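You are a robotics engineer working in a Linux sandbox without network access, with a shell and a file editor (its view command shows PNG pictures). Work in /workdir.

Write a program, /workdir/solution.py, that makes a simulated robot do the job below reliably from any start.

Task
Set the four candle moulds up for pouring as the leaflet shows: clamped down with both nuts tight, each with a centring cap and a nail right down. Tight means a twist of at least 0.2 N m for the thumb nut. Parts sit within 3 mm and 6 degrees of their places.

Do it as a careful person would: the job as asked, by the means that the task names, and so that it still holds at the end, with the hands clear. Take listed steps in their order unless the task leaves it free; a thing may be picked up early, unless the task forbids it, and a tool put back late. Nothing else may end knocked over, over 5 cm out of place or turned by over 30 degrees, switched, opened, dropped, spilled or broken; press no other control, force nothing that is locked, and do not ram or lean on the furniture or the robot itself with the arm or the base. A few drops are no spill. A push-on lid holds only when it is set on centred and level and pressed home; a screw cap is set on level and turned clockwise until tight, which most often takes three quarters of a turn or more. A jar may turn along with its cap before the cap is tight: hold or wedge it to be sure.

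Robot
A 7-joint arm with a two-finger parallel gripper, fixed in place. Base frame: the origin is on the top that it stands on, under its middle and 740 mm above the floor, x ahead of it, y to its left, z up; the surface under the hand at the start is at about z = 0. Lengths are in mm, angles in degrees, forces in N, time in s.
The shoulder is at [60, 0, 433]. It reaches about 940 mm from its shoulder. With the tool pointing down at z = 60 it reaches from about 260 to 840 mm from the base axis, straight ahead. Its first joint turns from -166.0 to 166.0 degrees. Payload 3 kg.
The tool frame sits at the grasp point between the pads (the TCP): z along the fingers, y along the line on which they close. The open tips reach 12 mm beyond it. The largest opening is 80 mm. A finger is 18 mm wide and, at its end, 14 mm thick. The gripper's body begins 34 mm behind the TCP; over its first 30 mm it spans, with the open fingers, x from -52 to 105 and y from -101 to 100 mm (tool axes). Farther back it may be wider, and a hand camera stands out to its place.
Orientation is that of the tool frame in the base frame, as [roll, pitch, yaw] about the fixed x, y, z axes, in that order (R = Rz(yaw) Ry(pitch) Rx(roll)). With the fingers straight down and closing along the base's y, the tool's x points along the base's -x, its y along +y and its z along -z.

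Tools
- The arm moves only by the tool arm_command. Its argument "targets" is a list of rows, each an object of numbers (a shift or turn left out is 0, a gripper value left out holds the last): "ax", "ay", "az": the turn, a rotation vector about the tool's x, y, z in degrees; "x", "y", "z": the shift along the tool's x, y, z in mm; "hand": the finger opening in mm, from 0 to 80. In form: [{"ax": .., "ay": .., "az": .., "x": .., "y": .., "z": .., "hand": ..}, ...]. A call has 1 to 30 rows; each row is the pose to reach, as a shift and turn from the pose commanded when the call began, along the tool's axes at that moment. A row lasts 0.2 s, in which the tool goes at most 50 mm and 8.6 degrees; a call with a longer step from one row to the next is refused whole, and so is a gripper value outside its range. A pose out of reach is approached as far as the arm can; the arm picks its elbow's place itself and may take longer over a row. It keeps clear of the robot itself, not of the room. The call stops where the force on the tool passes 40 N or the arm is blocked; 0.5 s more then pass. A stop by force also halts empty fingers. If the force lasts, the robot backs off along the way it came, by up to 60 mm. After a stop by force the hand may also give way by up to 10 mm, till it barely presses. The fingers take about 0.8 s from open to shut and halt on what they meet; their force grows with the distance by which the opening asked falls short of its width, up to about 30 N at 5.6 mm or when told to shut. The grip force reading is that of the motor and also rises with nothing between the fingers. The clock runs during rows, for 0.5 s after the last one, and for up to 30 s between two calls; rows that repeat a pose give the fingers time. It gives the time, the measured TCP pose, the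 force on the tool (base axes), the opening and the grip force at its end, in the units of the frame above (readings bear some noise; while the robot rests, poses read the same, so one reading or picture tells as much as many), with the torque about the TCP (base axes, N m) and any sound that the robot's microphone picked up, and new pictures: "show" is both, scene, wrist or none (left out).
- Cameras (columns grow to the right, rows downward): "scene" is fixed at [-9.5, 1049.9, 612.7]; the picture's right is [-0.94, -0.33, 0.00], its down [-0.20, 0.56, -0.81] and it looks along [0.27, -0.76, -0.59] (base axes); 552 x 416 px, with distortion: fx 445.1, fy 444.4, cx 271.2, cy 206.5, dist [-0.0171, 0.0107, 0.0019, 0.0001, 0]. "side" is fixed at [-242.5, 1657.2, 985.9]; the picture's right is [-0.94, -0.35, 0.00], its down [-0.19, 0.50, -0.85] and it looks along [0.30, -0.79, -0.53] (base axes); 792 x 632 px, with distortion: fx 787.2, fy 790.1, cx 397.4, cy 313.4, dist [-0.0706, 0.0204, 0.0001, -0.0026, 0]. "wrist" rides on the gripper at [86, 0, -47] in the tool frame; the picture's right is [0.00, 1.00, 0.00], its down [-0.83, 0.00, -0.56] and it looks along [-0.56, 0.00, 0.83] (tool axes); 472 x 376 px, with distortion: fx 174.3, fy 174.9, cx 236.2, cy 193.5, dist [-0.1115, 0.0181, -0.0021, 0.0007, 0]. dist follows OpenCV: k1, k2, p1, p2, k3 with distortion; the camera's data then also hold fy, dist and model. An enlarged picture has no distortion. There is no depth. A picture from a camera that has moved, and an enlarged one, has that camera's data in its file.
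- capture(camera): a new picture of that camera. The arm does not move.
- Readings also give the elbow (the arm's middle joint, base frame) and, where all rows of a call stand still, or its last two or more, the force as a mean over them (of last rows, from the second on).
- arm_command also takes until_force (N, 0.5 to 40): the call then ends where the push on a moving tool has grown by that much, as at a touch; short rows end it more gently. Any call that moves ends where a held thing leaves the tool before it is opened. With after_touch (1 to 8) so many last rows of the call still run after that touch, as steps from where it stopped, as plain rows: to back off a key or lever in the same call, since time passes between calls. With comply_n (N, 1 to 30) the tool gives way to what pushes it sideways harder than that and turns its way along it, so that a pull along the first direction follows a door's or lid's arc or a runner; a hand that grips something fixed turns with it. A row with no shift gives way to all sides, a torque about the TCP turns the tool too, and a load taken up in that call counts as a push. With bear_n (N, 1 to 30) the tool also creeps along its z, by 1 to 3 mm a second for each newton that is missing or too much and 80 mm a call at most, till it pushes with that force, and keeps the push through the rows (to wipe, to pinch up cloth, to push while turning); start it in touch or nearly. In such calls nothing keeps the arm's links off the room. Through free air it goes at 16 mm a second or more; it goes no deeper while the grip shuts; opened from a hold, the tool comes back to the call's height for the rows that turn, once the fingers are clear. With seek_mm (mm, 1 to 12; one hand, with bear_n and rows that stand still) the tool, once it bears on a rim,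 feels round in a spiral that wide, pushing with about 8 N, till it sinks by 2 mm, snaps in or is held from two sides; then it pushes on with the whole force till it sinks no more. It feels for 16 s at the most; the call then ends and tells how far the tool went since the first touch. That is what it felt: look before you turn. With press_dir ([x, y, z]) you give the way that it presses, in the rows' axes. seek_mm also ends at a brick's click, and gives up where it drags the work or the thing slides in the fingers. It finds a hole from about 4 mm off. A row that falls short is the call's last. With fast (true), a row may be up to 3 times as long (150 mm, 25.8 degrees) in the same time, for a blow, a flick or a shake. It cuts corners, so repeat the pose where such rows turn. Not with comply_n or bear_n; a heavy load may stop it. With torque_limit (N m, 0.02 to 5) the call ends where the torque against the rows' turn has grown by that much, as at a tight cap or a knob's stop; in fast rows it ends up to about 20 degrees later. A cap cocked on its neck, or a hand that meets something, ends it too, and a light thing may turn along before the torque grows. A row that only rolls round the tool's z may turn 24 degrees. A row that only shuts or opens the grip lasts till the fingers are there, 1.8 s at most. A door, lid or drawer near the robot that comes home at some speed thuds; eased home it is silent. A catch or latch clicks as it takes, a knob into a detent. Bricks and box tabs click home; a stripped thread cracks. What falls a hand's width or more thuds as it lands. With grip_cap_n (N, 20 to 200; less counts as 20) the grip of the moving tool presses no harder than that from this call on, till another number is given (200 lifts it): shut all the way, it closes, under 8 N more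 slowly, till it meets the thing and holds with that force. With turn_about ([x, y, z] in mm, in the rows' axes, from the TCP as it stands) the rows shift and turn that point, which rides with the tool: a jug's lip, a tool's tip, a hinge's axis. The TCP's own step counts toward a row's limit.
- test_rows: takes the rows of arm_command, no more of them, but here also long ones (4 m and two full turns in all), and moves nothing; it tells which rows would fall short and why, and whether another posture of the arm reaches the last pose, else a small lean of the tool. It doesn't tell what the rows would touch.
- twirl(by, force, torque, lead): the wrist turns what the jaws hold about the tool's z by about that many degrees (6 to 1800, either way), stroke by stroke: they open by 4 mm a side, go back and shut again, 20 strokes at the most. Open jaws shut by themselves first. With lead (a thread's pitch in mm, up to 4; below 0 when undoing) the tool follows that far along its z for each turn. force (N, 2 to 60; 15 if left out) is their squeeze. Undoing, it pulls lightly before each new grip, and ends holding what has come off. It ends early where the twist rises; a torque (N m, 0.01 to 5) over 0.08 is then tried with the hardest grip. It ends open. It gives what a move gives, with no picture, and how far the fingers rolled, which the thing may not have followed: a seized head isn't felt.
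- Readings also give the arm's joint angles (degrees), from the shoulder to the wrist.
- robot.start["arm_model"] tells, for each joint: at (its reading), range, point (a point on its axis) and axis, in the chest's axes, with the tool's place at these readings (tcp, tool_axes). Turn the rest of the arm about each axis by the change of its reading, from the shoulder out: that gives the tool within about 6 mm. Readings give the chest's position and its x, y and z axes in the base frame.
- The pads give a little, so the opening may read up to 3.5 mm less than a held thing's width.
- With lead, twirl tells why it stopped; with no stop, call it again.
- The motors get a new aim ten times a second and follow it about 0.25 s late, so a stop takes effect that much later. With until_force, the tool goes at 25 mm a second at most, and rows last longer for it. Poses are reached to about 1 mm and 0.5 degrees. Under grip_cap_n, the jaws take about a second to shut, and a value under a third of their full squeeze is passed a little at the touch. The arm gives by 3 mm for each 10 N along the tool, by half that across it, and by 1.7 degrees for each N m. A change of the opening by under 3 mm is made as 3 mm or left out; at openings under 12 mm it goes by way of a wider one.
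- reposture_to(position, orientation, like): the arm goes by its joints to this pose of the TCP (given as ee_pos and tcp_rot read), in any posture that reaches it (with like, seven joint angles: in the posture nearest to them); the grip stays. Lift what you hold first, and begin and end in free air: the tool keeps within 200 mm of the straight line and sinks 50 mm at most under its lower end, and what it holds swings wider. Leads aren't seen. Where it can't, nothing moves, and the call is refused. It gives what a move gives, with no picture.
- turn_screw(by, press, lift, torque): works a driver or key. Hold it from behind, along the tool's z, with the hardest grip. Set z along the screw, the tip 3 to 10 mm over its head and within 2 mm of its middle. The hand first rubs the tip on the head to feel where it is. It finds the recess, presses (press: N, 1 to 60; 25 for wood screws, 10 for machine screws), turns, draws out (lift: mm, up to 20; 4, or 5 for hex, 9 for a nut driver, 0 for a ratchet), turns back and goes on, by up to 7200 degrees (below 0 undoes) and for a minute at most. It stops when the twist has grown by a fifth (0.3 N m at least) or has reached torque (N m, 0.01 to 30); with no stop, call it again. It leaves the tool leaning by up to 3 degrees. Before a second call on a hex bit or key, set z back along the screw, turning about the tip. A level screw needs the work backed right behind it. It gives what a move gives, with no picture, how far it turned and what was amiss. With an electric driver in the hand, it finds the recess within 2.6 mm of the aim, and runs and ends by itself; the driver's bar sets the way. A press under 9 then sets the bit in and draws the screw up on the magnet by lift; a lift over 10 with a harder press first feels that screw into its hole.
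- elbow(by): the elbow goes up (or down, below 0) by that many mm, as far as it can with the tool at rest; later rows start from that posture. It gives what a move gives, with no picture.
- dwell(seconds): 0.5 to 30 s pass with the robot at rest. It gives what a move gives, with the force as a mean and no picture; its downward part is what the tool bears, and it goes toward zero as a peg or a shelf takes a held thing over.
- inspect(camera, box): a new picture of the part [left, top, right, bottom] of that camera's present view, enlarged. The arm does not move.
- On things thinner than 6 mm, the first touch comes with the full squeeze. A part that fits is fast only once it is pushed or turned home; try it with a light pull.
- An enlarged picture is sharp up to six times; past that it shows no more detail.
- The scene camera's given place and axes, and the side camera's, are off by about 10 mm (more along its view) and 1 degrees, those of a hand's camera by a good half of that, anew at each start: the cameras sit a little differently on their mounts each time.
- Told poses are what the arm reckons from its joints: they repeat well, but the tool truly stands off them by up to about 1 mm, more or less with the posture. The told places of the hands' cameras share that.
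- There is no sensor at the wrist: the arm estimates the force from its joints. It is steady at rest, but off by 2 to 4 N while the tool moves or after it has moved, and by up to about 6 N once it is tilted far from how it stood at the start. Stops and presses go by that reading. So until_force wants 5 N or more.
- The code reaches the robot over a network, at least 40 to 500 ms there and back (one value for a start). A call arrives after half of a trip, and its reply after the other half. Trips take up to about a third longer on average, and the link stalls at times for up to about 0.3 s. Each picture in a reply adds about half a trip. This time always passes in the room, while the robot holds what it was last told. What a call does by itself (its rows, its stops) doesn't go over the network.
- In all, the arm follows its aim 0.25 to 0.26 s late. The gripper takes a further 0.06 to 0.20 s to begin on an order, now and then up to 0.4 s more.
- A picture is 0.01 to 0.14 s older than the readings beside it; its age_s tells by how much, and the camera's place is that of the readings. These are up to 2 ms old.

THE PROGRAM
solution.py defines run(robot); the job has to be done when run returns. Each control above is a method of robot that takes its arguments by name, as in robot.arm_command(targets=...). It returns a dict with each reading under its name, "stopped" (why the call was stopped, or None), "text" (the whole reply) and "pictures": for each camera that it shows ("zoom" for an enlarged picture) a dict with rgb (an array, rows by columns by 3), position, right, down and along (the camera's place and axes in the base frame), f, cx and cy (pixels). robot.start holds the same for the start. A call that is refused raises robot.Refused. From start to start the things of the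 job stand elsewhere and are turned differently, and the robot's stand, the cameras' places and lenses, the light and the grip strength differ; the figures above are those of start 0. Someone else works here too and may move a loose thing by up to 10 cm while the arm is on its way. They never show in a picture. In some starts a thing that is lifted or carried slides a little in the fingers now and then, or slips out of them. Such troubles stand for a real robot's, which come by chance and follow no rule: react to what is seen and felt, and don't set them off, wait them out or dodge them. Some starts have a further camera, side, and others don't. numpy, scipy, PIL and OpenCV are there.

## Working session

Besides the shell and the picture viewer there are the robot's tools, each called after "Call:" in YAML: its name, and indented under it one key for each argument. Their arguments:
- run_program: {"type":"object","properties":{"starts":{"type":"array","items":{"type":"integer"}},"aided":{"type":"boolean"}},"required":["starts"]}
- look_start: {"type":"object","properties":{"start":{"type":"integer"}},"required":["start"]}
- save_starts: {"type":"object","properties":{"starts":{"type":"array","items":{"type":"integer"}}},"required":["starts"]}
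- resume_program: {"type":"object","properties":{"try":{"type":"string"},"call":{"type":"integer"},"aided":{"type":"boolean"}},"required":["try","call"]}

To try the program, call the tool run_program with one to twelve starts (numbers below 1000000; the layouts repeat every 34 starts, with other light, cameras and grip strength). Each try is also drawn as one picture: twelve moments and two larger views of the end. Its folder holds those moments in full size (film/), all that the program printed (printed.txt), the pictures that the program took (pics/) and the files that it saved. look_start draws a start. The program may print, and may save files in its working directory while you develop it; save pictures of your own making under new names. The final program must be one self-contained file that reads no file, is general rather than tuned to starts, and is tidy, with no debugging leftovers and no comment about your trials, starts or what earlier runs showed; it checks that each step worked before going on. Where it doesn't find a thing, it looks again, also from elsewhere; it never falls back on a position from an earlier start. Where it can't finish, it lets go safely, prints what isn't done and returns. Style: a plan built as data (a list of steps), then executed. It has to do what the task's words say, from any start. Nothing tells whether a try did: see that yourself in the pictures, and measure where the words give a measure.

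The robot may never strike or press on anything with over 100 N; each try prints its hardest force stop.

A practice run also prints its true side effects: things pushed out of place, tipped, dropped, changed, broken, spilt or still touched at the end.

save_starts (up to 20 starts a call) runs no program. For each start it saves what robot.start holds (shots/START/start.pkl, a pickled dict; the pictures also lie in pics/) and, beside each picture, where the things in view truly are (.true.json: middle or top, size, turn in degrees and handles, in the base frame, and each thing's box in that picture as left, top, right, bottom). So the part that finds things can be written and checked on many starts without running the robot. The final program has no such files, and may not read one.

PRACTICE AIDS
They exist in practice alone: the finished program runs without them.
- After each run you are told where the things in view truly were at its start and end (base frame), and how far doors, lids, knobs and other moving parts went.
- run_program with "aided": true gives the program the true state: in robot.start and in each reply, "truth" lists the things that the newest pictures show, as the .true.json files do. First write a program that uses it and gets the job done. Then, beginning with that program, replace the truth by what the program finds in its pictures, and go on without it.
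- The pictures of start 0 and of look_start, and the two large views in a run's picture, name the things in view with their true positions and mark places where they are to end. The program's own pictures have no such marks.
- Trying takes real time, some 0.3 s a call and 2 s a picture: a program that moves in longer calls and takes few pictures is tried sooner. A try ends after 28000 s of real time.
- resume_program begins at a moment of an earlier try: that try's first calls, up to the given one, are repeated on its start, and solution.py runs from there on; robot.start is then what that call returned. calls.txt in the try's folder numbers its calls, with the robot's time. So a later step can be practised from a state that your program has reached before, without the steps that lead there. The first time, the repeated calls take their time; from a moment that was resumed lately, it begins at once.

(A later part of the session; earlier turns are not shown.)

```bash
cd /workdir && cat src/s5_planning.py src/s6_arm.py
```

```text
# ---------------------------------------------------------------------------------------- planning

FINGERS_DOWN = np.diag([1.0, -1.0, -1.0, 1.0])
PAD_MIDDLE = 3
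TALLEST = 100  # The hand swings above this height, so it misses things that have been moved.
BERTH = 17  # The room that the hand keeps from things as it swings past.
SPARE = 13  # How much wider than a part the fingers open.
SHUT = 1.2  # Fingers that are closer than this hold nothing.
LEANS = np.array([0, 8, 15, 25, 35, 45, 55, 65, 80, 90, 100, 120, 135, 155, 180])


def grip_pose(height, yaw, lean=0):
    """The tool with its pads at a height on the z axis and its camera toward yaw.

    A lean above zero tips the hand away from the camera's side.
    """
    return at(0, 0, height, yaw) @ FINGERS_DOWN @ pitched(lean) @ at(z=-PAD_MIDDLE)


def lean_of(T):
    return 180 - tilt_of(T)


def is_level(T):
    """Whether the two fingers are at about the same height."""
    return abs(T[2, 1]) < 0.27


class Grasp(NamedTuple):
    cost: float
    T: np.ndarray  # The tool's pose.
    width: float
    least: float  # The fingers haven't got the part if they close further than this.
    leeway: float  # How much higher the pads may sit.
    aside: float = 0  # How far the hand stands off the part, which the closing fingers draw in.

    @property
    def opening(self):
        return self.width + SPARE + 2 * abs(self.aside)


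def square_holds(part):
    """Grasps with the pads square on a part, so that it stays as it is."""
    downhill = heading(part.T[2, :2]) if tilt_of(part.T) > 5 else 0
    leans = np.unique(wrapped(np.r_[LEANS, -LEANS]))
    least = max(min(width for _, width, _ in part.kind.holds) - 3, SHUT)
    for rank, (height, width, leeway) in enumerate(part.kind.holds):
        shifts = spread(leeway - 0.5, 4) if 45 < tilt_of(part.T) < 160 else [0]
        for yaw, lean, shift in grid(range(0, 360, 15), leans, shifts):
            yield Grasp(rank + abs(shift) / 10, part.T @ grip_pose(height + shift, downhill + yaw, lean),
                        width, least, leeway - abs(shift), part.kind.slide)


def rough_holds(part):
    """Grasps from any side, which let a part turn as it will; they serve to move it elsewhere."""
    for yaw, lean in grid(range(0, 360, 15), (0, 15, -15, 30, -28, 45, 60)):
        T = at(*part.middle) @ grip_pose(0, yaw, lean)
        x, y, _ = abs(apply(inv(T), part.skin)).T
        width = 2 * y[x < 16].max()
        yield Grasp(width / 10, T, width, SHUT, 10, 26)


def grasps(part, holds, bodies):
    """Those of the holds that leave the pads room among these bodies, easiest first."""
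    near = [body for body in bodies if body.distance(part.skin).min() < 30] + [part]
    pads, found = np.vstack([piece.skin(4) for piece in gripper(4.5)[0:6:3]]), []
    for hold in holds:
        if lean_of(hold.T) < 68 and is_level(hold.T):
            rises = np.arange(0, hold.leeway, 0.5)
            points = apply(hold.T, pads + np.sign(pads) * [0, hold.width / 2, 0])
            gaps = clearance(near, (points + rises[:, None, None] * UP).reshape(-1, 3))
            found += [hold._replace(cost=hold.cost + lean_cost(hold.T) + np.sqrt(abs(aside)) / 2,
                                    T=raised(hold.T, rise) @ at(y=aside), aside=aside)
                      for rise in rises[gaps.reshape(len(rises), -1).min(1) > 1.1][:1]
                      for aside in spread(hold.aside, 13)]
    return sorted((grasp for grasp in found if grasp.opening <= 80), key=lambda grasp: grasp.cost)


def lean_cost(T):
    return lean_of(T) / 40 + (lean_of(T) / 60) ** 2


def lowest(T, load=None):
    """The height of the lowest point of the hand and its load, a body posed in the tool frame."""
    return apply(T, np.vstack([HAND.skin, load.skin]) if load else HAND.skin)[:, 2].min()


def aloft(T, load=None):
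    """The pose straight above this one from which the hand may swing."""
    return raised(T, max(TALLEST + BERTH + 11 - lowest(T, load), 0))


def shortfall(value, least, ample):
    """A cost that is 0 from ample up, 1 at least, and infinite below that."""
    return np.where(value < least, np.inf, (np.maximum(ample - value, 0) / (ample - least)) ** 2)


class Space:
    """The free space among a set of bodies; jams are postures to be shunned."""

    def __init__(self, bodies, jams):
        self.cloud, self.jams = np.vstack([body.skin for body in bodies]), jams
        sparse = self.cloud[np.unique(self.cloud // 12, axis=0, return_index=True)[1]]
        self.tree, self.sparse_tree, self.known = cKDTree(self.cloud), cKDTree(sparse), {}

    def near(self, T, middle, radius):
        return apply(inv(T), self.cloud[self.tree.query_ball_point(apply(T, middle), radius)])

    def hand_gaps(self, T, opening):
        """The room left round the fingers, and round the rest of the hand."""
        points = self.near(T, (20, 0, -50), 160)
        points = points[(points[:, 2] < 40) & (points[:, 0] > -80)]
        gaps = []
        for piece in gripper(opening) + HAND_FITTINGS:
            middle = apply(T, (*piece.centre, (piece.z0 + piece.z1) / 2))
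            height = middle[2] - abs(T[2, :3]) @ (*piece.size, (piece.z1 - piece.z0) / 2)
            gaps.append(min(piece.distance(points).min(initial=25), height))
        return min(gaps[:6]), min(gaps[6:])

    def body_gap(self, shape, T):
        return shape.distance(self.near(T, shape.middle, shape.radius + 25)).min(initial=25)

    def arm_gaps(self, frames):
        gaps = self.sparse_tree.query(ball_centres(frames, ARM_BALLS), distance_upper_bound=115)[0]
        return (gaps - ARM_BALLS[:, 4]).min(1) - 3

    def posture_costs(self, joints):
        frames = frames_of(joints)
        awkward = ((np.minimum(joints[:, 1], 0) / 70) ** 2 + (joints[:, 2] / 110) ** 2
                   + (joints[:, 4] / 150) ** 2)
        stretched = shortfall(joints[:, 3], 36, 55)
        flipped = np.interp(abs(joints[:, 4]), (55, 90, 115, 135), (0, 4.5, 4.5, 3.5))
        jammed = sum(4 * (abs(joints - jam)[:, :6].max(1) < 25) for jam in self.jams)
        return (awkward + stretched + flipped + jammed
                + 1.5 * shortfall(room_to_limits(joints), 3, 24).sum(1)
                + 3 * shortfall(self_clearance(frames), 14, 50)
                + 3 * shortfall(self.arm_gaps(frames), 12, 50))

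    def ways_through(self, poses):
        """The postures from which the tool can go straight through these poses, and their costs."""
        first = joints = postures(poses[0])
        cost = np.zeros(len(first))
        for start, goal in zip([None, *poses], poses):
            if not len(cost):
                break
            if start is not None:
                joints = follow(joints, start, goal)
                cost[norm(frames_of(joints)[:, 7, :3, 3] - goal[:3, 3], axis=1) > 1] = np.inf
            cost = cost + self.posture_costs(joints) / len(poses)
            keep = np.isfinite(cost)
            first, joints, cost = first[keep], joints[keep], cost[keep]
        return first, cost

    def hand_cost(self, poses, opening):
        fingers, hand = np.transpose([self.hand_gaps(T, opening) for T in poses])
        return (1.5 * shortfall(fingers, 0.5, 5) + 2 * shortfall(hand, 4, 18)).max()

    def recall(self, method, poses, *arguments):
        """What a method gives for these poses, worked out once for all that are nearly the same."""
        rounded = np.rint(np.array(poses)[:, :3] * [12, 12, 12, 0.7]).astype(int)
        key = method.__name__, rounded.tobytes(), arguments
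            self.known[key] = method(poses, *arguments)

    def cheapest(self, options, opening, present, bound=np.inf):
        """The best of these (cost, poses, label) options, as (total cost, posture, label)."""
        best = (bound, None, None)
        for cost, poses, label in sorted(options, key=lambda option: option[0]):
            if cost < best[0]:
                cost += self.recall(self.hand_cost, poses, opening)
            if cost < best[0]:
                first, costs = self.recall(self.ways_through, poses)
                costs = cost + costs + 0.5 * abs(first - present).max(1, initial=0) / 180
                if costs.min(initial=np.inf) < best[0]:
                    best = (costs.min(), first[costs.argmin()], label)
        return best

    def gap(self, T, opening, load):
        """The room left round a swinging hand and its load."""
        carried = self.body_gap(load.shape, T @ load.T) if load else np.inf
        return min(carried, *self.hand_gaps(T, opening), lowest(T, load) - TALLEST)

    def is_clear(self, start, goal, opening, load):
        """Whether the arm can swing between two postures; it may be tight only near the ends."""
        n = 2 + int(abs(goal - start).max() / 1.2)
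        frames = frames_of(np.linspace(start, goal, n))
        for gaps in (self_clearance(frames), self.arm_gaps(frames)):
            if gaps[0] < -20:  # The mast stands in the hollow of the forearm, which the balls fill.
                gaps = gaps[np.argmax(gaps > 13):]
            if gaps.min() < min(11, gaps[0] - 2):
                return False
        tools, needed = frames[:, 7], BERTH
        for end in tools[[0, -1]]:
            away = norm(tools[:, :3, 3] - end[:3, 3], axis=1)
            needed = np.minimum(needed, self.gap(end, opening, load) - 1 + away / 8)
        return all(self.gap(tools[k], opening, load) >= needed[k]
                   for k in sorted(range(n), key=lambda k: k % 8))

    def stopovers(self, start, goal, opening, load):
        """Postures beside the start of a swing, and above its two ends and its middle."""
        yield from (start + turn * np.eye(7)[0] for turn in (-25, 25)
                    if abs(start[0] + turn) < LIMITS[1, 0])
        level = frames_of([start, goal])[:, 7, 2, 3].max()
        for joints in np.linspace(start, goal, 3):
            T = frames_of(joints)[0, 7]
            for rise, out in grid((5, 35, 70, 120, 190), (0, 50, -50, 120)):
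                above = at(*out * unit(T[:2, 3] - SHOULDER[:2]), level + rise - T[2, 3]) @ T
                choices, costs = self.ways_through([above])
                if len(choices) and self.gap(above, opening, load) > BERTH + 1:
                    yield choices[np.argmin(costs + norm(choices - joints, axis=1) / 10)]

    def route(self, start, goal, opening, load):
        """Postures that lead clear of everything to the goal, over a higher way where need be."""
        if self.is_clear(start, goal, opening, load):
            return [goal]
        nodes = np.array([start, goal, *self.stopovers(start, goal, opening, load)])
        lengths = norm(nodes[:, None] - nodes, axis=2) + 8 * (1 - np.eye(len(nodes)))
        queue, reached = [(0, 0, (0,))], set()
        while queue:
            _, length, way = heapq.heappop(queue)
            end = way[-1]
            if end in reached or end and not self.is_clear(*nodes[list(way[-2:])], opening, load):
                continue
            if end == 1:
                return nodes[list(way[1:])]
            reached.add(end)
            for k in set(range(len(nodes))) - reached:
                longer = length + lengths[end, k]
                heapq.heappush(queue, (longer + lengths[k, 1], longer, (*way, k)))
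        raise NoWay("the arm has no clear way there")
# --------------------------------------------------------------------------------------- the robot


class Arm:
    """The robot's controls in terms of poses in the base frame."""

    def __init__(self, robot):
        self.robot, self.reading = robot, robot.start
        pictures = robot.start["pictures"]
        self.cameras = {name: Camera(picture) for name, picture in pictures.items()}
        self.camera, self.mount = self.cameras["wrist"], inv(self.T) @ told_pose(pictures["wrist"])
        self.aim = self.T
        self.load = None  # The held part, posed in the tool frame.
        self.clue = self.T  # Near where a part was last lost.
        self.jams = []  # The postures in which the arm has been blocked.

    @property
    def T(self):
        rotation = Rotation.from_euler("xyz", self.reading["tcp_rot"], degrees=True)
        return pose(rotation.as_matrix(), self.reading["ee_pos"])

    @property
    def joints(self):
        return np.array(self.reading["joint angles"], float)

    @property
    def opening(self):
        return self.reading["width"]

    def call(self, control, aim=None, **arguments):
        """Calls a control; aim is the pose that it leaves commanded unless it is stopped."""
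        try:
            reply = getattr(self.robot, control)(**arguments)
        except self.robot.Refused as refusal:
            raise NoWay(f"{control} was refused: {refusal}") from refusal
        if "ee_pos" in reply:
            slipped = abs(reply["width"] - self.opening) > 2 or reply["grasp_force"] < 5
            self.reading = reply
            arrived = aim is not None and norm(motion_of(inv(aim) @ self.T)) < 2.5
            self.aim = aim if arrived and not reply["stopped"] else self.T
            if "blocked" in (reply["stopped"] or "") or "robot's body" in reply["text"]:
                self.jams.append(self.joints)
            if self.load and slipped:
                self.report_slip()
        return reply

    def report_slip(self):
        """Shuts the fingers again to learn whether a load that has slipped is still between them."""
        load, self.load, self.clue = self.load, None, self.T
        self.set_opening(0)
        if self.opening < SHUT:
            raise Setback(f"the {load.kind.name} has left the fingers")
        self.load = load
        raise Setback(f"the {load.kind.name} has slipped in the fingers")

    def rows(self, steps, hand=None, **options):
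        rows = [dict(zip(("x", "y", "z", "ax", "ay", "az"), map(float, step))) for step in steps]
        if hand is not None:
            rows = [dict(row, hand=float(hand)) for row in rows]
        return self.call("arm_command", self.aim @ motion(steps[-1]), targets=rows, **options)

    def move(self, T, step=20, **options):
        """Goes straight to T, by step mm a row."""
        way = motion_of(inv(self.aim) @ T)
        n = min(1 + int(max(norm(way[:3]) / step, norm(way[3:]) / 7)), 30)
        return self.rows([way * (k + 1) / n for k in range(n)], **options)

    def feel(self, T, force, step=5):
        """Goes slowly toward T; tells whether something was met on the way."""
        return bool(self.move(T, step, until_force=force)["stopped"])

    def lift(self, by):
        if self.move(raised(self.T, by))["stopped"]:
            raise Setback("the hand was stopped on its way up")

    def rise(self):
        """Goes straight up to where the hand may swing."""
        by = aloft(self.T, self.load)[2, 3] - self.T[2, 3]
        if by > 3:
            self.lift(by)

    def set_opening(self, opening):
        if abs(opening - self.opening) > 1.5:
            self.rows(np.zeros((2, 6)), hand=np.clip(opening, 0, 80))

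    def swing(self, joints, splits=2):
        """Goes by the joints to this posture; a short stretch that is refused is gone straight."""
        start, T = self.T, frames_of(joints)[0, 7]
        angles = Rotation.from_matrix(T[:3, :3]).as_euler("xyz", degrees=True)
        try:
            reply = self.call("reposture_to", T, position=T[:3, 3].tolist(),
                              orientation=angles.tolist(), like=joints.tolist())
        except NoWay:
            if splits:
                self.swing((self.joints + joints) / 2, splits - 1)
                return self.swing(joints, splits - 1)
            reply = self.move(T, 10)
            if reply["stopped"]:
                self.move(start, 10)
        if reply["stopped"] or norm(motion_of(inv(T) @ self.T)) > 15:
            raise Setback(f"the arm fell short: {reply['stopped']}")

    def screens(self):
        hand = Body(Shape(30, *gripper(self.opening)), self.T)
        return [hand, self.load.moved(self.T)] if self.load else [hand]

    def glance(self, name):
        """A camera's whole picture."""
        picture = self.call("capture", camera=name)["pictures"][name]
        return View(picture, self.cameras[name], self.screens())

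    def enlarge(self, box):
        picture = self.call("inspect", camera="wrist", box=[int(v) for v in box])["pictures"]["zoom"]
        return View(picture, self.camera, self.screens())

    def box_round(self, points):
        return self.camera.box_round(apply(inv(self.T @ self.mount @ self.camera.error), points))

    def look(self, points):
        """The wrist camera's picture, enlarged to these points."""
        return self.enlarge(self.box_round(points))

    def look_closely(self, points):
        """Four overlapping pictures that together show these points."""
        low, high = np.reshape(self.box_round(points), (2, 2))
        corners = low + grid((0, 0.4), (0, 0.4)) * (high - low)
        return [self.enlarge(np.r_[corner, corner + 0.6 * (high - low)]) for corner in corners]
```

```bash
cd /workdir && cat src/s7_bench.py
```

```text
# --------------------------------------------------------------------------------------- the bench

# Shares of a thing's edges that have to be seen where it is thought to be.
POSSIBLE, LIKELY, SURE, CERTAIN = 0.42, 0.5, 0.6, 0.68
ORIGIN = np.eye(4)


class Bench:
    """What is known of the things round the robot, and the looking that keeps it true."""

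    def __init__(self, arm):
        self.arm = arm
        self.fixtures, self.boards, self.fences = [Body(STAND, ORIGIN)], [], []
        self.plate, self.fitted, self.loose = None, {}, []
        self.yard = None  # Spots on the bench, among the kit and just before it, to set parts down on.
        self.search_sides = cycle([(-70, 70), (0, 150), (-130, 20), (-30, 110), (-100, 130)])

    @property
    def assembly(self):
        return [self.plate, *self.fitted.values()] if self.plate else []

    def bodies(self, *without):
        return [body for body in self.fixtures + self.boards + self.assembly + self.loose
                if body not in without]

    def space(self, *without):
        return Space(self.bodies(*without) + self.fences, self.arm.jams)

    def stock(self, kind):
        return [part for part in self.loose if part.kind is kind]

    def missing(self, kind):
        parts = [*self.loose, *self.fitted.values(), self.arm.load]
        return kind.number - sum(part.kind is kind for part in parts if part)

    def free_spots(self, part):
        """A few level spots with room for a part, far from tall things and in easy reach."""
        bodies, cloud = self.bodies(part), self.space(part).cloud
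        spots = np.vstack([self.yard, self.yard + BOARD_TOP * UP])
        rim = Prism(0, 1, part.shape.radius + 8).skin(8) * [1, 1, 0]
        for size, height in ((1, -1), (1, 2), (1.5, 14)):
            gaps = clearance(bodies, (spots[:, None] + size * rim + height * UP).reshape(-1, 3))
            spots = spots[(height * gaps.reshape(-1, len(rim)) > 0).all(1)]
        room = cKDTree(cloud[abs(cloud[:, 2] - 80) < 45, :2]).query(spots[:, :2])[0]
        ease = np.minimum(room, 160) - abs(norm((spots - SHOULDER)[:, :2], axis=1) - 450) / 4
        return spots[peaks(ease, spots, 90, 4)]

    def travel(self, joints):
        if joints is None:
            raise NoWay("the arm can't get there")
        self.arm.rise()
        for stage in self.space().route(self.arm.joints, joints, self.arm.opening, self.arm.load):
            self.arm.swing(stage)

    def stand_over(self, point, distance, side):
        """Brings the camera over a point; side 0 has it look from the robot's side."""
        self.arm.rise()
        if not self.arm.load:
            self.arm.set_opening(80)
        sight_line = self.arm.mount[:3, 3] + distance * pitched(-20)[:3, 2]
        side += heading(SHOULDER - point)
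        options = [(abs(yaw) / 40 + abs(lean) / 20,
                    [at(*point, side + yaw) @ FINGERS_DOWN @ pitched(lean) @ at(*-sight_line)], None)
                   for yaw in spread(165, 15) for lean in (0, 15, -15, 30, -30)]
        self.travel(self.space().cheapest(options, self.arm.opening, self.arm.joints)[1])

    def tour(self, point, distance, sides):
        """Stops the camera over a point at each of these sides that the arm can get to."""
        for side in sides:
            with suppress(NoWay):
                self.stand_over(point, distance, side)
                yield

    def spot_plate(self):
        """Finds the cooling plate roughly, with whichever camera shows it."""
        spots = square(SHOULDER, 850, 7)
        spots = spots[abs(norm((spots - SHOULDER)[:, :2], axis=1) - 500) < 350]
        rests = [at(yaw=yaw) for yaw in range(0, 180, 6)]
        for name in sorted(self.arm.cameras):
            found = sightings([self.arm.glance(name)], [Body(PLATE, ORIGIN)], rests, spots, 7,
                              most=3, rise=15)
            if found and found[0][0] > 0.58:
                self.plate = Body(PLATE, flattened(found[0][1]))
                return
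        self.arm.lift(50)
        raise Setback("no camera shows the cooling plate")

    def riders(self, base):
        """The plate or a board, with all that is on it."""
        parts = [part for part in self.loose if base.distance([part.middle * [1, 1, 0] + UP]) < 0]
        return (self.assembly if base is self.plate else [base]) + parts

    def shift(self, base, T):
        change = flattened(T) @ inv(base.T)
        for body in self.riders(base):
            body.T = change @ body.T

    def trace(self, base, views, half, rise=0):
        """Where these views show the plate or a board, within half of where it was, if they do."""
        found = sightings(views, [body.moved(inv(base.T)) for body in self.riders(base)],
                          [at(yaw=yaw_of(base.T) + yaw) for yaw in spread(60, 3)],
                          square(base.middle, half, 5), 5, self.fixtures, most=4, rise=rise)
        return [T for share, T in found[:1] if share > POSSIBLE]

    def circle(self):
        """Takes the camera round, high over the plate, and stops at three sides."""
        for side in (-110, 0, 110):
            yield from self.tour(apply(self.plate.T, (side / 2, 0, 0)), 400, [side])

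    def review(self):
        """Finds the plate and the boards again, as someone may have moved them."""
        bases = [self.plate, *self.boards]
        views = [[self.arm.look(around([base], 100)) for base in bases] for _ in self.circle()]
        for base, its_views in zip(bases, zip(*views)):
            for T in self.trace(base, its_views, 130):
                self.shift(base, T)

    def find_boards(self, views):
        self.boards = []
        for shape, period in ((RACK, 360), (BOARD, 180)):
            rests = [at(yaw=yaw) for yaw in range(0, period, 4)]
            spots = square(self.plate.middle, 360, 6)
            spots = spots[self.fixtures[0].distance(spots + 80 * UP) > 60]
            found = [Body(shape, flattened(T)) for share, T in
                     sightings(views, [Body(shape, ORIGIN)], rests, spots, 6, self.bodies())
                     if share > POSSIBLE]
            found = [board for board in found if not any(map(board.overlaps, self.bodies()))]
            if not found:
                raise Setback("a board of parts wasn't found")
            self.boards.append(found[0])

    def fence_off(self, views):
        """Keeps the arm off the leaflet, the walls and whatever lies beyond the boards."""
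        rack = self.boards[0].T
        corners = apply(inv(rack), np.vstack([board.skin for board in self.boards]))
        (left, front, _), (right, back, _) = corners.min(0), corners.max(0)
        self.yard = apply(rack, grid(np.arange(left + 40, right, 20), np.arange(front - 90, back, 20), [0]))
        lean = motion([0, 0, 0, 62, 0, 0])
        slope = Shape(8, block((left, right), (0, 300), (-1, 0)))
        beyond = [block((left - 300, right + 230), (back + 210, back + 220), (0, 900)),
                  block((right + 220, right + 230), (front - 500, back + 220), (0, 900)),
                  block((right + 100, right + 220), (front - 60, back), (0, 100)),
                  block((left - 300, left - 110), (front, back), (0, 50))]
        self.fences = [Body(slope, rack @ at(y=back + 25) @ lean), Body(Shape(10, *beyond), rack)]
        rests = [at(yaw=yaw_of(rack) + yaw) @ LEAFLET.resting(lean) for yaw in spread(21, 3)]
        spots = apply(rack, grid(np.arange(left, right, 8), back + np.arange(30, 160, 8), [0]))
        self.fences += [Body(LEAFLET, T) for share, T in
                        sightings(views, [Body(LEAFLET, ORIGIN)], rests, spots, 8, most=4)[:1]
                        if share > CERTAIN]

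    def align(self, sights, least):
        """Fits the wrist camera to these sights of the plate, and checks that they then agree."""
        calibrate(self.arm.camera, self.plate, sights, self.fixtures)
        if support([view for view, _ in sights], [self.plate], self.fixtures) < least:
            self.arm.camera.error = ORIGIN
            raise Setback("the pictures of the cooling plate don't agree")

    def survey(self):
        """Finds the plate, the boards and the parts, and learns how the wrist camera sits."""
        arm, wide, close, tiles = self.arm, [], [], []
        self.plate, self.boards, self.fences, self.loose = None, [], [], []
        arm.lift(max(330 - arm.T[2, 3], 1))
        self.spot_plate()
        for _ in self.circle():
            wide.append(arm.enlarge([0, 0, *arm.camera.size]))
            close.append(arm.look(around([self.plate], 50)))
        sights = [(view, T) for view in close for T in self.trace(self.plate, [view], 80, rise=10)]
        if len(sights) < 2:
            raise Setback("the cooling plate isn't where it seemed to be")
        self.align(sights, SURE)
        self.find_boards(wide)
        self.fence_off(wide)
        for _ in self.tour(self.plate.T[:3, 3], 215, (120, 0, -120)):
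            close.append(arm.look(around([self.plate], 10)))
        for board, sides in zip(self.boards, ((-70, 70), (70, -70))):
            for _ in self.tour(board.T[:3, 3], 330, sides):
                close.append(arm.look(around([self.plate], 10)))
                tiles += arm.look_closely(around([board], 35))
        self.align([(view, self.plate.T) for view in close], CERTAIN)
        for board in self.boards:
            change, share = locate(tiles, [board], board.T, [12, 12, 0, 0, 0, 3], [3, 3, 0, 0, 0, 1],
                                   self.fixtures, step=3)
            if share < POSSIBLE:
                raise Setback("a board of parts isn't where it seemed to be")
            board.T = change @ board.T
        spots = np.vstack([footings(self.bodies(), board.middle, 190, 3) for board in self.boards])
        for kind in KINDS:
            self.take_stock(kind, tiles, spots, trusted=SURE)
            if sum(map(self.missing, KINDS[:KINDS.index(kind) + 1])) > 3:
                raise Setback("too many parts are missing from the boards")

    def part_at(self, kind, T):
        """A part as it is seen; a lying nail is put on the ground, as its shadow belies its height."""
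        if kind is NAILS and abs(tilt_of(T) - 90) < 9:
            T = settled(Body(NAIL, T), self.bodies())
        return Part(kind, T)

    def rating(self, part, views):
        """How well these views bear a part out.

        It should rest on something, and a nail mustn't be a stretch of some longer edge.
        """
        others = self.bodies(part)
        gap = clearance(others, part.skin).min()
        if gap < -4 or any(part.overlaps(other, 4) for other in others):
            return -1
        share = support(views, [part], others)
        if part.kind is NAILS:
            slides = np.array([part.T @ at(z=by) @ inv(part.T) for by in (-50, 50)])
            head = ratings(views, [Body(NAIL_HEAD, part.T)], ORIGIN[None], 0.5, others + [part])[0]
            beyond = ratings(views, [part], slides, 0.2).max()
            share = min(0.08 + share, 0.45 + share - beyond, 0.2 + head)
        return share - 0.03 * np.clip(abs(gap) - 1.5, 0, 6)

    def candidates(self, kind, views, spots, step, tilts, least, guesses):
        """The parts that these views seem to show, with their ratings; the fullest fit is first."""
        model, others = Body(kind.shape, ORIGIN), self.bodies()
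        found = sightings([view.without(others) for view in views], [model], kind.rests(tilts, step),
                          spots, step, others, 10 + 4 * self.missing(kind), rise=21 * any(tilts))
        poses = [*guesses, *(T for _, T in found)]
        if any(tilts):
            poses += [T @ at(*2 * kind.shape.middle) @ pitched(180) for T in poses]
        parts = []
        for T in poses:
            change, _ = locate(views, [model.moved(T)], T @ at(*kind.shape.middle), [2, 2, 6, 0, 0, 0],
                               [2, 2, 2, 3, 3, 3 * kind.keyed], others, step=2, tries=1)
            parts.append(self.part_at(kind, change @ T))
        shares = [self.rating(part, views) for part in parts]
        sizes = [sum(len(view.edges_of([part], others)[0]) for view in views) for part in parts]
        middles = np.array([part.middle for part in parts])
        best = peaks(shares * np.sqrt(sizes), middles, 0.7 * kind.shape.radius, 8)
        return [(shares[k], parts[k]) for k in best if shares[k] > least]

    def take_stock(self, kind, views, spots, guesses=(), trusted=1):
        """Searches these views for the missing parts of a kind: standing ones, then fallen ones.

        Each is examined from near by, unless it stands and is rated over trusted.
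        """
        standing = [0]
        if kind is NAILS:
            standing = []
            guesses = [*guesses, *(self.boards[0].T @ at(*sleeve, BOARD_TOP) for sleeve in SLEEVES)]
        for tilts, least in ((standing, SURE), ([0, *kind.tilts], POSSIBLE)):
            found = self.candidates(kind, views, spots, 3, tilts, least, guesses)
            for share, part in found[:self.missing(kind) + 2]:
                if self.missing(kind) and not any(map(part.overlaps, self.loose)):
                    self.loose += [part] if tilts is standing and share > trusted else self.examine(part)
            if not self.missing(kind):
                return

    def examine(self, part):
        """Looks at a supposed part from near by; gives it, as it lies, in a list if it is there."""
        kind, radius = part.kind, part.shape.radius
        views = [self.arm.look(around([part], 15 + radius / 3))
                 for _ in self.tour(part.middle, 170 + radius, (-100, 0, 100))]
        step = max(1.5, radius / 25)
        area = part.middle, 6 + radius / 2, step
        spots = np.vstack([square(*area, [part.skin[:, 2].min()]), footings(self.bodies(), *area)])
        found = self.candidates(kind, views, spots, step, [0, *kind.tilts], LIKELY, [part.T])
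        return [part for _, part in found[:1]]

    def search(self, kind, guesses=()):
        """Looks for missing parts: where one was lost, over the whole kit, and then all round it."""
        places = [T[:3, 3] for T in (self.arm.clue, self.plate.T, *(b.T for b in self.boards))]
        places = [places[k] * [1, 1, 0] for k in peaks(-norm(places - places[0], axis=1),
                                                       np.array(places)[:, :2], 50, 4)]
        for distance in (330, 430):
            sides = next(self.search_sides)
            for centre in places:
                views = [view for _ in self.tour(centre, distance, sides)
                         for view in self.arm.look_closely(square(centre, distance / 2, 50))]
                area = self.bodies(*self.fixtures), centre, 0.6 * distance, 3
                spots = np.vstack([footings(*area), perches(*area, 0.7 * kind.shape.radius)])
                self.take_stock(kind, views, spots, guesses)
                if not self.missing(kind):
                    return
            self.review()

    def sight(self, part):
        """Corrects a loose part's pose from where the hand is; forgets it if it is gone."""
        last, turn, fallen = part.T, np.degrees(2 / part.shape.radius), tilt_of(part.T) > 5
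        tip = 5 if fallen and part.kind is not NAILS else 0.7
        turn *= fallen or part.kind.keyed
        change, share = locate([self.arm.look(around([part], 12))], [part], at(*part.middle),
                               [6, 6, 0, 0, 0, turn], [3, 3, 0.3, tip, tip, turn], self.bodies(part))
        if share < LIKELY:
            self.review()
            if norm(motion_of(inv(last) @ part.T)) < 4:
                self.loose.remove(part)
                self.arm.clue = last
            raise Setback(f"the {part.kind.name} isn't where it was")
        part.T = change @ part.T
        return change

    def sight_assembly(self, view, place):
        """Corrects the plate's pose from a view of a place on it; gives the change at that place."""
        views, others = [view], self.bodies(*self.assembly)
        if len(view.edges_of(self.assembly, others)[0]) < 60:
            views.append(self.arm.look(around(self.assembly, 10)))
        change, share = locate(views, self.assembly, place, [4, 4, 0, 0, 0, 1],
                               [2, 2, 1, 0, 0, 0.4], others)
        if share < POSSIBLE:
            self.review()
            raise Setback("the cooling plate isn't where it was")
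        self.shift(self.plate, change @ self.plate.T)
        return change
```

```bash
cd /workdir && cat src/s8_job.py
```

```text
# ----------------------------------------------------------------------------------------- the job

HOVER = 45  # How high over a part the hand stands to look at it closely.
NUDGES = [(0, 0), (0, 0), (0.8, 0), (-0.8, 0), (0, 0.8), (0, -0.8)]  # Tried when a part catches.
CLAMP_TOP, PITCH, TWIST = 68, 1.25, 0.4


class Seat(NamedTuple):
    """Where a part belongs, in the cooling plate's frame."""

    name: str
    kind: Kind
    T: np.ndarray


def descent(T, load=None):
    """Poses on the way straight down to T."""
    height = aloft(T, load)[2, 3] - T[2, 3]
    return [raised(T, by) for by in (max(height, HOVER), 20, 0)]


def landings(goals, load):
    """The options for lowering a load onto one of the (cost, pose) goals."""
    grip = inv(load.T)
    tools = [(cost, goal @ grip, goal) for cost, goal in goals]
    return [(cost + lean_cost(T), descent(T, load), goal) for cost, T, goal in tools
            if is_level(T) and lean_of(T) < 85]


def attitudes(part):
    """The turns with which a part may be set down: upright, on its side, and as it is."""
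    sideways = [pitched(part.kind.side) @ at(yaw=spin) for spin in range(0, 360, 15)]
    return ([] if part.kind is NAILS else [ORIGIN], [] if part.kind is CLAMPS else sideways,
            [pose(part.T[:3, :3], 0)])


class Fitter:
    """The steps of the job. Each may be run again after a setback."""

    def __init__(self, robot):
        self.arm = Arm(robot)
        self.bench, self.failed_grasps = Bench(self.arm), []

    def survey(self):
        self.bench.survey()

    def seat_goals(self, seat):
        yaws = (0, 180) if seat.kind.keyed else range(0, 360, 15)
        return [(drop / 10, self.bench.plate.T @ seat.T @ at(z=drop, yaw=yaw))
                for drop in seat.kind.drops for yaw in yaws]

    def free_goals(self, part, turns):
        """Poses in which a part, turned so, can be set down and taken up again."""
        space, goals = self.bench.space(part), []
        rests = [raised(part.shape.resting(turn), 3) for turn in turns]
        height, width, _ = part.kind.holds[-1]
        for spot in self.bench.free_spots(part) if turns else ():
            for yaw in range(0, 360, 30):
                T, cost = at(*spot, yaw) @ rests[0], 0
                if 60 < tilt_of(T) < 120:
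                    again = at(*apply(T, height * UP) + 12 * UP) @ grip_pose(0, heading(-T[:, 2]), 40)
                    cost = space.cheapest([(0, descent(again), None)], width + SPARE, self.arm.joints)[0]
                goals += [(cost, at(*spot, yaw) @ rest) for rest in rests if cost < np.inf]
        return goals

    def prospects(self, seat, part):
        """Holds and goals for a part: its seat, else places to set it down and take it anew."""
        upright, sideways, as_it_is = attitudes(part)
        yield square_holds, self.seat_goals(seat)
        yield square_holds, self.free_goals(part, upright)
        if tilt_of(part.T) > 45:
            yield square_holds, self.free_goals(part, sideways)
        yield rough_holds, self.free_goals(part, as_it_is)

    def best_grasp(self, part, holds, goals, coming=(), bound=np.inf):
        """The best grasp that can bring a part to one of the goals, and the posture to begin it in."""
        bodies, best = [*self.bench.bodies(part), *coming], None
        space = Space(bodies + self.bench.fences, self.arm.jams)
        for grasp in grasps(part, holds(part), bodies) if goals else ():
            repeats = sum(norm(motion_of(inv(T) @ grasp.T)) < 25 for T in self.failed_grasps)
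            option = grasp.cost + 2 * repeats, descent(grasp.T), None
            cost, first, _ = space.cheapest([option], grasp.opening, self.arm.joints, bound)
            if first is not None:
                options = landings(goals, part.moved(at(y=grasp.aside) @ inv(grasp.T)))
                cost, last, _ = space.cheapest([(cost + c, *rest) for c, *rest in options],
                                               grasp.width + SPARE, first, bound)
                if last is not None:
                    bound, best = cost - 0.05, (grasp._replace(cost=cost), first)
        return best

    def pick(self, seat):
        """Takes up a part for this seat."""
        bench, kind = self.bench, seat.kind
        in_the_way = bench.riders(bench.plate)
        for part in sorted(bench.stock(kind), key=lambda part: (
                part not in in_the_way, tilt_of(part.T) > 5, -norm(part.middle - SHOULDER))):
            for holds, goals in self.prospects(seat, part):
                if plan := self.best_grasp(part, holds, goals):
                    return self.take(part, *plan)
        raise Setback(f"no {kind.name} was found that the hand can take")

    def take(self, part, grasp, joints):
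        arm, bench, kind = self.arm, self.bench, part.kind
        self.failed_grasps.append(grasp.T)
        bench.travel(joints)
        arm.set_opening(grasp.opening)
        T = bench.sight(part) @ grasp.T
        self.lower(T)
        arm.set_opening(0)
        part.T = T @ at(y=grasp.aside) @ inv(T) @ part.T
        if not grasp.least < arm.opening < grasp.width + 3:
            arm.set_opening(grasp.opening)
            raise Setback(f"the fingers didn't close on the {kind.name}")
        self.failed_grasps.pop()
        bench.loose.remove(part)
        arm.load = Part(kind, inv(T) @ part.T)
        arm.rise()

    def make_room(self, seats):
        """Moves aside the caps that would be hard to get at once these seats are filled."""
        coming = [Part(seat.kind, self.bench.plate.T @ seat.T) for seat in seats]
        if self.arm.load:
            self.put_down()
        if self.bench.missing(CAPS):
            self.bench.search(CAPS)
        for cap in self.bench.stock(CAPS):
            if min(body.distance(cap.skin).min() for body in coming) < 100:
                task = cap, square_holds, self.free_goals(cap, [ORIGIN])
                later = self.best_grasp(*task, coming)
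                if now := self.best_grasp(*task, (), later[0].cost - 2.5 if later else np.inf):
                    self.take(cap, *now)
                    self.put_down()

    def carry(self, goals):
        """Brings the held part over the easiest of these goals and gives that one, if there is any."""
        arm = self.arm
        options = landings(goals, arm.load)
        _, joints, goal = self.bench.space().cheapest(options, round(arm.opening) + SPARE, arm.joints)
        if goal is not None:
            self.bench.travel(joints)
        return goal

    def sight_load(self, view=None):
        """Measures how the part sits in the fingers; tells whether it is seen there."""
        arm, part = self.arm, self.arm.load.moved(self.arm.T)
        view = view or arm.look(around([part], 25))
        view.screens = view.screens[:1]
        axis, closing = part.T[:3, 2], arm.T[:3, 1]
        across = unit(np.cross(closing, axis) + 1e-9 * part.T[:3, 0])
        pads = pose(np.c_[across, np.cross(axis, across), axis], apply(arm.T, PAD_MIDDLE * UP))
        turn, found = 1.5 * arm.load.kind.keyed, []
        for spans, step in (([3, 0, 3, 0, 2, 0], 1.5),
                            ([12, 0, 32, 0, 50, turn], max(2, part.shape.radius / 20))):
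            found.append(locate([view], [part], pads, spans, [2, 1, 2, 1, 2, turn], (), step))
            if found[0][1] > SURE:
                break
        change, share = found[-1 if found[-1][1] > found[0][1] + 0.05 else 0]
        if share > POSSIBLE:
            arm.load.T = inv(arm.T) @ change @ part.T
        view.screens = arm.screens()
        return share > POSSIBLE

    def let_go(self, place):
        """Opens the fingers, and looks how the part has come to rest at this place."""
        arm, bench = self.arm, self.bench
        part, arm.load, arm.clue = Part(arm.load.kind, place), None, place
        arm.set_opening(arm.opening + SPARE - 3)
        arm.lift(HOVER)
        change, share = locate([arm.look(around([part], 12))], [part], at(*part.middle),
                               [3, 3, 6, 0, 0, 0], [2, 2, 3, 2, 2, 3], bench.bodies())
        if share < SURE:
            raise Setback(f"the {part.kind.name} isn't seen where it was let go")
        bench.loose.append(bench.part_at(part.kind, change @ part.T))

    def put_down(self):
        """Sets the held part on a free spot by touch; it is turned only if it is seen in the hand."""
        arm, seen = self.arm, self.sight_load()
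        part = Part(arm.load.kind, arm.T @ arm.load.T)
        for turns in attitudes(part)[0 if seen else -1:]:
            goal = self.carry(self.free_goals(part, turns))
            if goal is not None:
                if not arm.feel(raised(goal @ inv(arm.load.T), 12), 9):
                    arm.feel(raised(arm.aim, -24), 6, step=2)
                self.let_go(goal)
                return
        raise Setback(f"there is no place to put the {part.kind.name} down")

    def lower(self, T):
        """Goes down to T through what should be free air."""
        if self.arm.feel(T, 9):
            self.bench.review()
            raise Setback("the hand met something on its way down")

    def line_up(self, place, depth):
        """Brings the held part by sight close over a place on the plate; gives it as it is seen."""
        arm = self.arm
        for _ in range(3):
            goal, held = self.bench.plate.T @ place, arm.load.T
            mouth = square(goal[:2, 3], 25, 25, [goal[2, 3] + depth - 10])
            view = arm.look(np.vstack([around([arm.load.moved(arm.T)], 12), mouth]))
            if not self.sight_load(view) or tilt_of(inv(held) @ arm.load.T) > 10:
                raise Setback(f"the {arm.load.kind.name} has shifted in the fingers")
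            goal = self.bench.sight_assembly(view, goal) @ goal
            above = raised(goal @ inv(arm.load.T), depth + 18)
            if norm(motion_of(inv(arm.T) @ above)) < 4:
                break
            self.lower(above)
        return goal

    def insert(self, seat, goal):
        """Lowers the held part into its seat by touch; gives the place where it went in."""
        arm, kind, place = self.arm, seat.kind, inv(self.bench.plate.T) @ goal
        depth = seat.T[2, 3] + kind.entry - goal[2, 3]
        for nudge in NUDGES:
            goal = self.line_up(place, depth)
            tool = at(*nudge) @ goal @ inv(arm.load.T)
            self.lower(raised(tool, depth + 5))
            bottom = raised(tool, 0 if kind is NAILS else -3)
            arm.feel(bottom, 7, step=2)
            for _ in range(3):
                if 1.5 < arm.T[2, 3] - tool[2, 3] < depth - 2:
                    arm.feel(bottom, 15, step=2)
            short = arm.T[2, 3] - tool[2, 3]
            if goal[2, 3] + short < seat.T[2, 3] + kind.drops[-1] + 2.5:
                return goal
            arm.lift(depth + 18 - short)
        raise Setback(f"the {kind.name} stopped {short:.0f} mm above its seat")

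    def is_seated(self, part, seat):
        miss = inv(self.bench.plate.T @ seat.T) @ part.T
        x, y, z = apply(miss, part.shape.middle) - part.shape.middle
        turn = abs(wrapped(yaw_of(miss), 180)) * part.kind.keyed
        across, along = part.kind.leeway
        return np.hypot(x, y) < across and abs(z) < along and max(tilt_of(miss), turn) < 5

    def fit(self, seat):
        """Puts a part on its seat, after setting it down for a better grip if need be."""
        arm, bench, kind = self.arm, self.bench, seat.kind
        for _ in range(5):
            if not arm.load:
                if bench.missing(kind):
                    bench.search(kind, [bench.plate.T @ seat.T])
                for part in bench.stock(kind):
                    if self.is_seated(part, seat):
                        bench.loose.remove(part)
                        bench.fitted[seat.name] = Part(kind, bench.plate.T @ seat.T)
                        return
                self.pick(seat)
            goal = self.carry(self.seat_goals(seat)) if self.sight_load() else None
            if goal is None:
                self.put_down()
            else:
                self.let_go(flattened(self.insert(seat, goal), seat.T[2, 3]))
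        raise Setback(f"the {kind.name} won't sit in its place")

    def hover_over(self, seat, height, opening, rolls=((),)):
        """Brings the upright hand over a fitted part; gives the pose with its pads at that height."""
        arm, bench, part = self.arm, self.bench, self.bench.fitted[seat.name]
        poses = [part.T @ grip_pose(height, yaw) for yaw in range(0, 360, 15)]
        options = [(rank, [*descent(T), *(T @ at(yaw=roll) for roll in way)], T)
                   for T in poses for rank, way in enumerate(rolls)]
        _, joints, T = bench.space(part).cheapest(options, opening, arm.joints)
        bench.travel(joints)
        arm.set_opening(opening)
        T = bench.sight_assembly(arm.look(around([part], 35)), part.T) @ T
        self.lower(raised(T, 25))
        return T

    def over_nut(self, seat):
        """Brings the hand over a nut; gives the pose to grip it and its gap to the clamp plate."""
        T = self.hover_over(seat, 14, 38, rolls=((-70, 70), (-40, 40), (-20, 20), ()))
        nut = self.bench.fitted[seat.name]
        change, share = locate([self.arm.look(around([nut], 8))], [nut], nut.T, [1.5, 1.5, 9, 0, 0, 0],
                               [0.5, 0.5, 5, 0, 0, 0], self.bench.bodies(nut))
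        if share < LIKELY:
            raise Setback("the nut isn't seen on its stud")
        nut.T = raised(nut.T, change[2, 3])
        return change @ T, nut.T[2, 3] - CLAMP_TOP

    def turn_nut(self, grip, by, force):
        """Turns a nut clockwise; tells whether the twist rose to TWIST."""
        self.lower(grip)
        reply = self.arm.call("twirl", by=float(by), force=force, torque=TWIST, lead=PITCH)
        return "torque asked" in (reply["stopped"] or "")

    def run_down(self, seat):
        """Turns a nut till it nearly touches; pulled tight alone it would tip the clamp plate."""
        for _ in range(8):
            grip, gap = self.over_nut(seat)
            if gap < 1.2:
                return
            self.turn_nut(grip, min(360 * (gap - 0.6) / PITCH, 700), 15)
        raise Setback(f"the nut is still {gap:.1f} mm over the clamp plate")

    def tighten(self, seat):
        """Turns a nut till the twist is felt, or till the hardest grip has slipped round it."""
        felt = any(self.turn_nut(self.over_nut(seat)[0], 400, 30) for _ in range(2))
        if self.over_nut(seat)[1] > 1:
            raise Setback("the nut is stuck" if felt else "the nut doesn't come down")

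    def press(self, seat):
        """Pushes a nail home with the shut fingertips, and feels that its head is low enough."""
        T = self.hover_over(seat, 109, 0)
        self.arm.feel(raised(T, -8), 12, step=2.5)
        proud = self.arm.T[2, 3] - T[2, 3]
        self.arm.lift(HOVER)
        if abs(proud) > 2:
            raise Setback(f"the nail's head is {proud:.0f} mm off its height")

    def check(self, seats):
        """Looks at these seats from two sides, and fills again any that has lost its part."""
        bench, views = self.bench, []
        for seat in seats:
            if seat.name not in bench.fitted:
                self.fit(seat)
        for side in (-70, 70):
            bench.stand_over(bench.plate.middle, 260, side)
            views.append(self.arm.look(around(bench.assembly, 10)))
        bench.sight_assembly(views[-1], bench.plate.T)
        for seat in seats:
            part = bench.fitted[seat.name]
            if ratings(views, [part], ORIGIN[None], 1, bench.bodies(part))[0] < LIKELY:
                del bench.fitted[seat.name]
                raise Setback(f"{seat.name} isn't seen in its place")

    def give_up(self):
        """Puts down whatever is held and takes the hand away."""
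        if self.arm.load:
            with suppress(Setback):
                self.put_down()
        if self.arm.load:
            self.arm.feel(raised(self.arm.T, -self.arm.T[2, 3]), 6)
            self.let_go(self.arm.T @ self.arm.load.T)
        self.arm.rise()


def seats(kind, places, z):
    return [Seat(f"{kind.name} {k + 1}", kind, at(*place, z)) for k, place in enumerate(places)]


def build_plan(plate):
    """The job as a list of (what it is called, step, arguments), the nearest recess first."""
    recesses = sorted(RECESSES, key=lambda place: norm(apply(plate.T, (*place, 0)) - SHOULDER))
    moulds, caps, nails = (seats(kind, recesses, z) for kind, z in
                           ((MOULDS, 10), (CAPS, 71.2), (NAILS, 14)))
    clamp, nuts = Seat(CLAMPS.name, CLAMPS, at(z=62)), seats(NUTS, STUDS, 75.4)
    return [*((f"fit {seat.name}", Fitter.fit, (seat,)) for seat in moulds),
            ("check the moulds", Fitter.check, (moulds,)),
            ("make room round the plate", Fitter.make_room, ([clamp, *nuts],)),
            *((f"fit {seat.name}", Fitter.fit, (seat,)) for seat in [clamp, *nuts]),
            *((f"run {seat.name} down", Fitter.run_down, (seat,)) for seat in nuts[::-1]),
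            *((f"tighten {seat.name}", Fitter.tighten, (seat,)) for seat in nuts * 2),
            *((f"fit {seat.name}", Fitter.fit, (seat,)) for seat in caps + nails),
            *((f"press {seat.name} home", Fitter.press, (seat,)) for seat in nails),
            ("check the set-up", Fitter.check, (caps,))]


def attempt(fitter, name, step, arguments, tries=12):
    """Runs a step till it works; tells whether it did."""
    for _ in range(tries):
        try:
            step(fitter, *arguments)
            return True
        except Setback as setback:
            print(f"{name}: {setback}")
    return False


def run(robot):
    fitter = Fitter(robot)
    if not attempt(fitter, "find the parts", Fitter.survey, ()):
        print("Not done: the kit wasn't found, so nothing is set up")
        return
    plan = build_plan(fitter.bench.plate)
    for done, entry in enumerate(plan):
        if not attempt(fitter, *entry):
            attempt(fitter, "let go", Fitter.give_up, (), tries=2)
            print("Not done: " + ", ".join(name for name, _, _ in plan[done:]))
            return
    print("The moulds are ready for pouring.")
```

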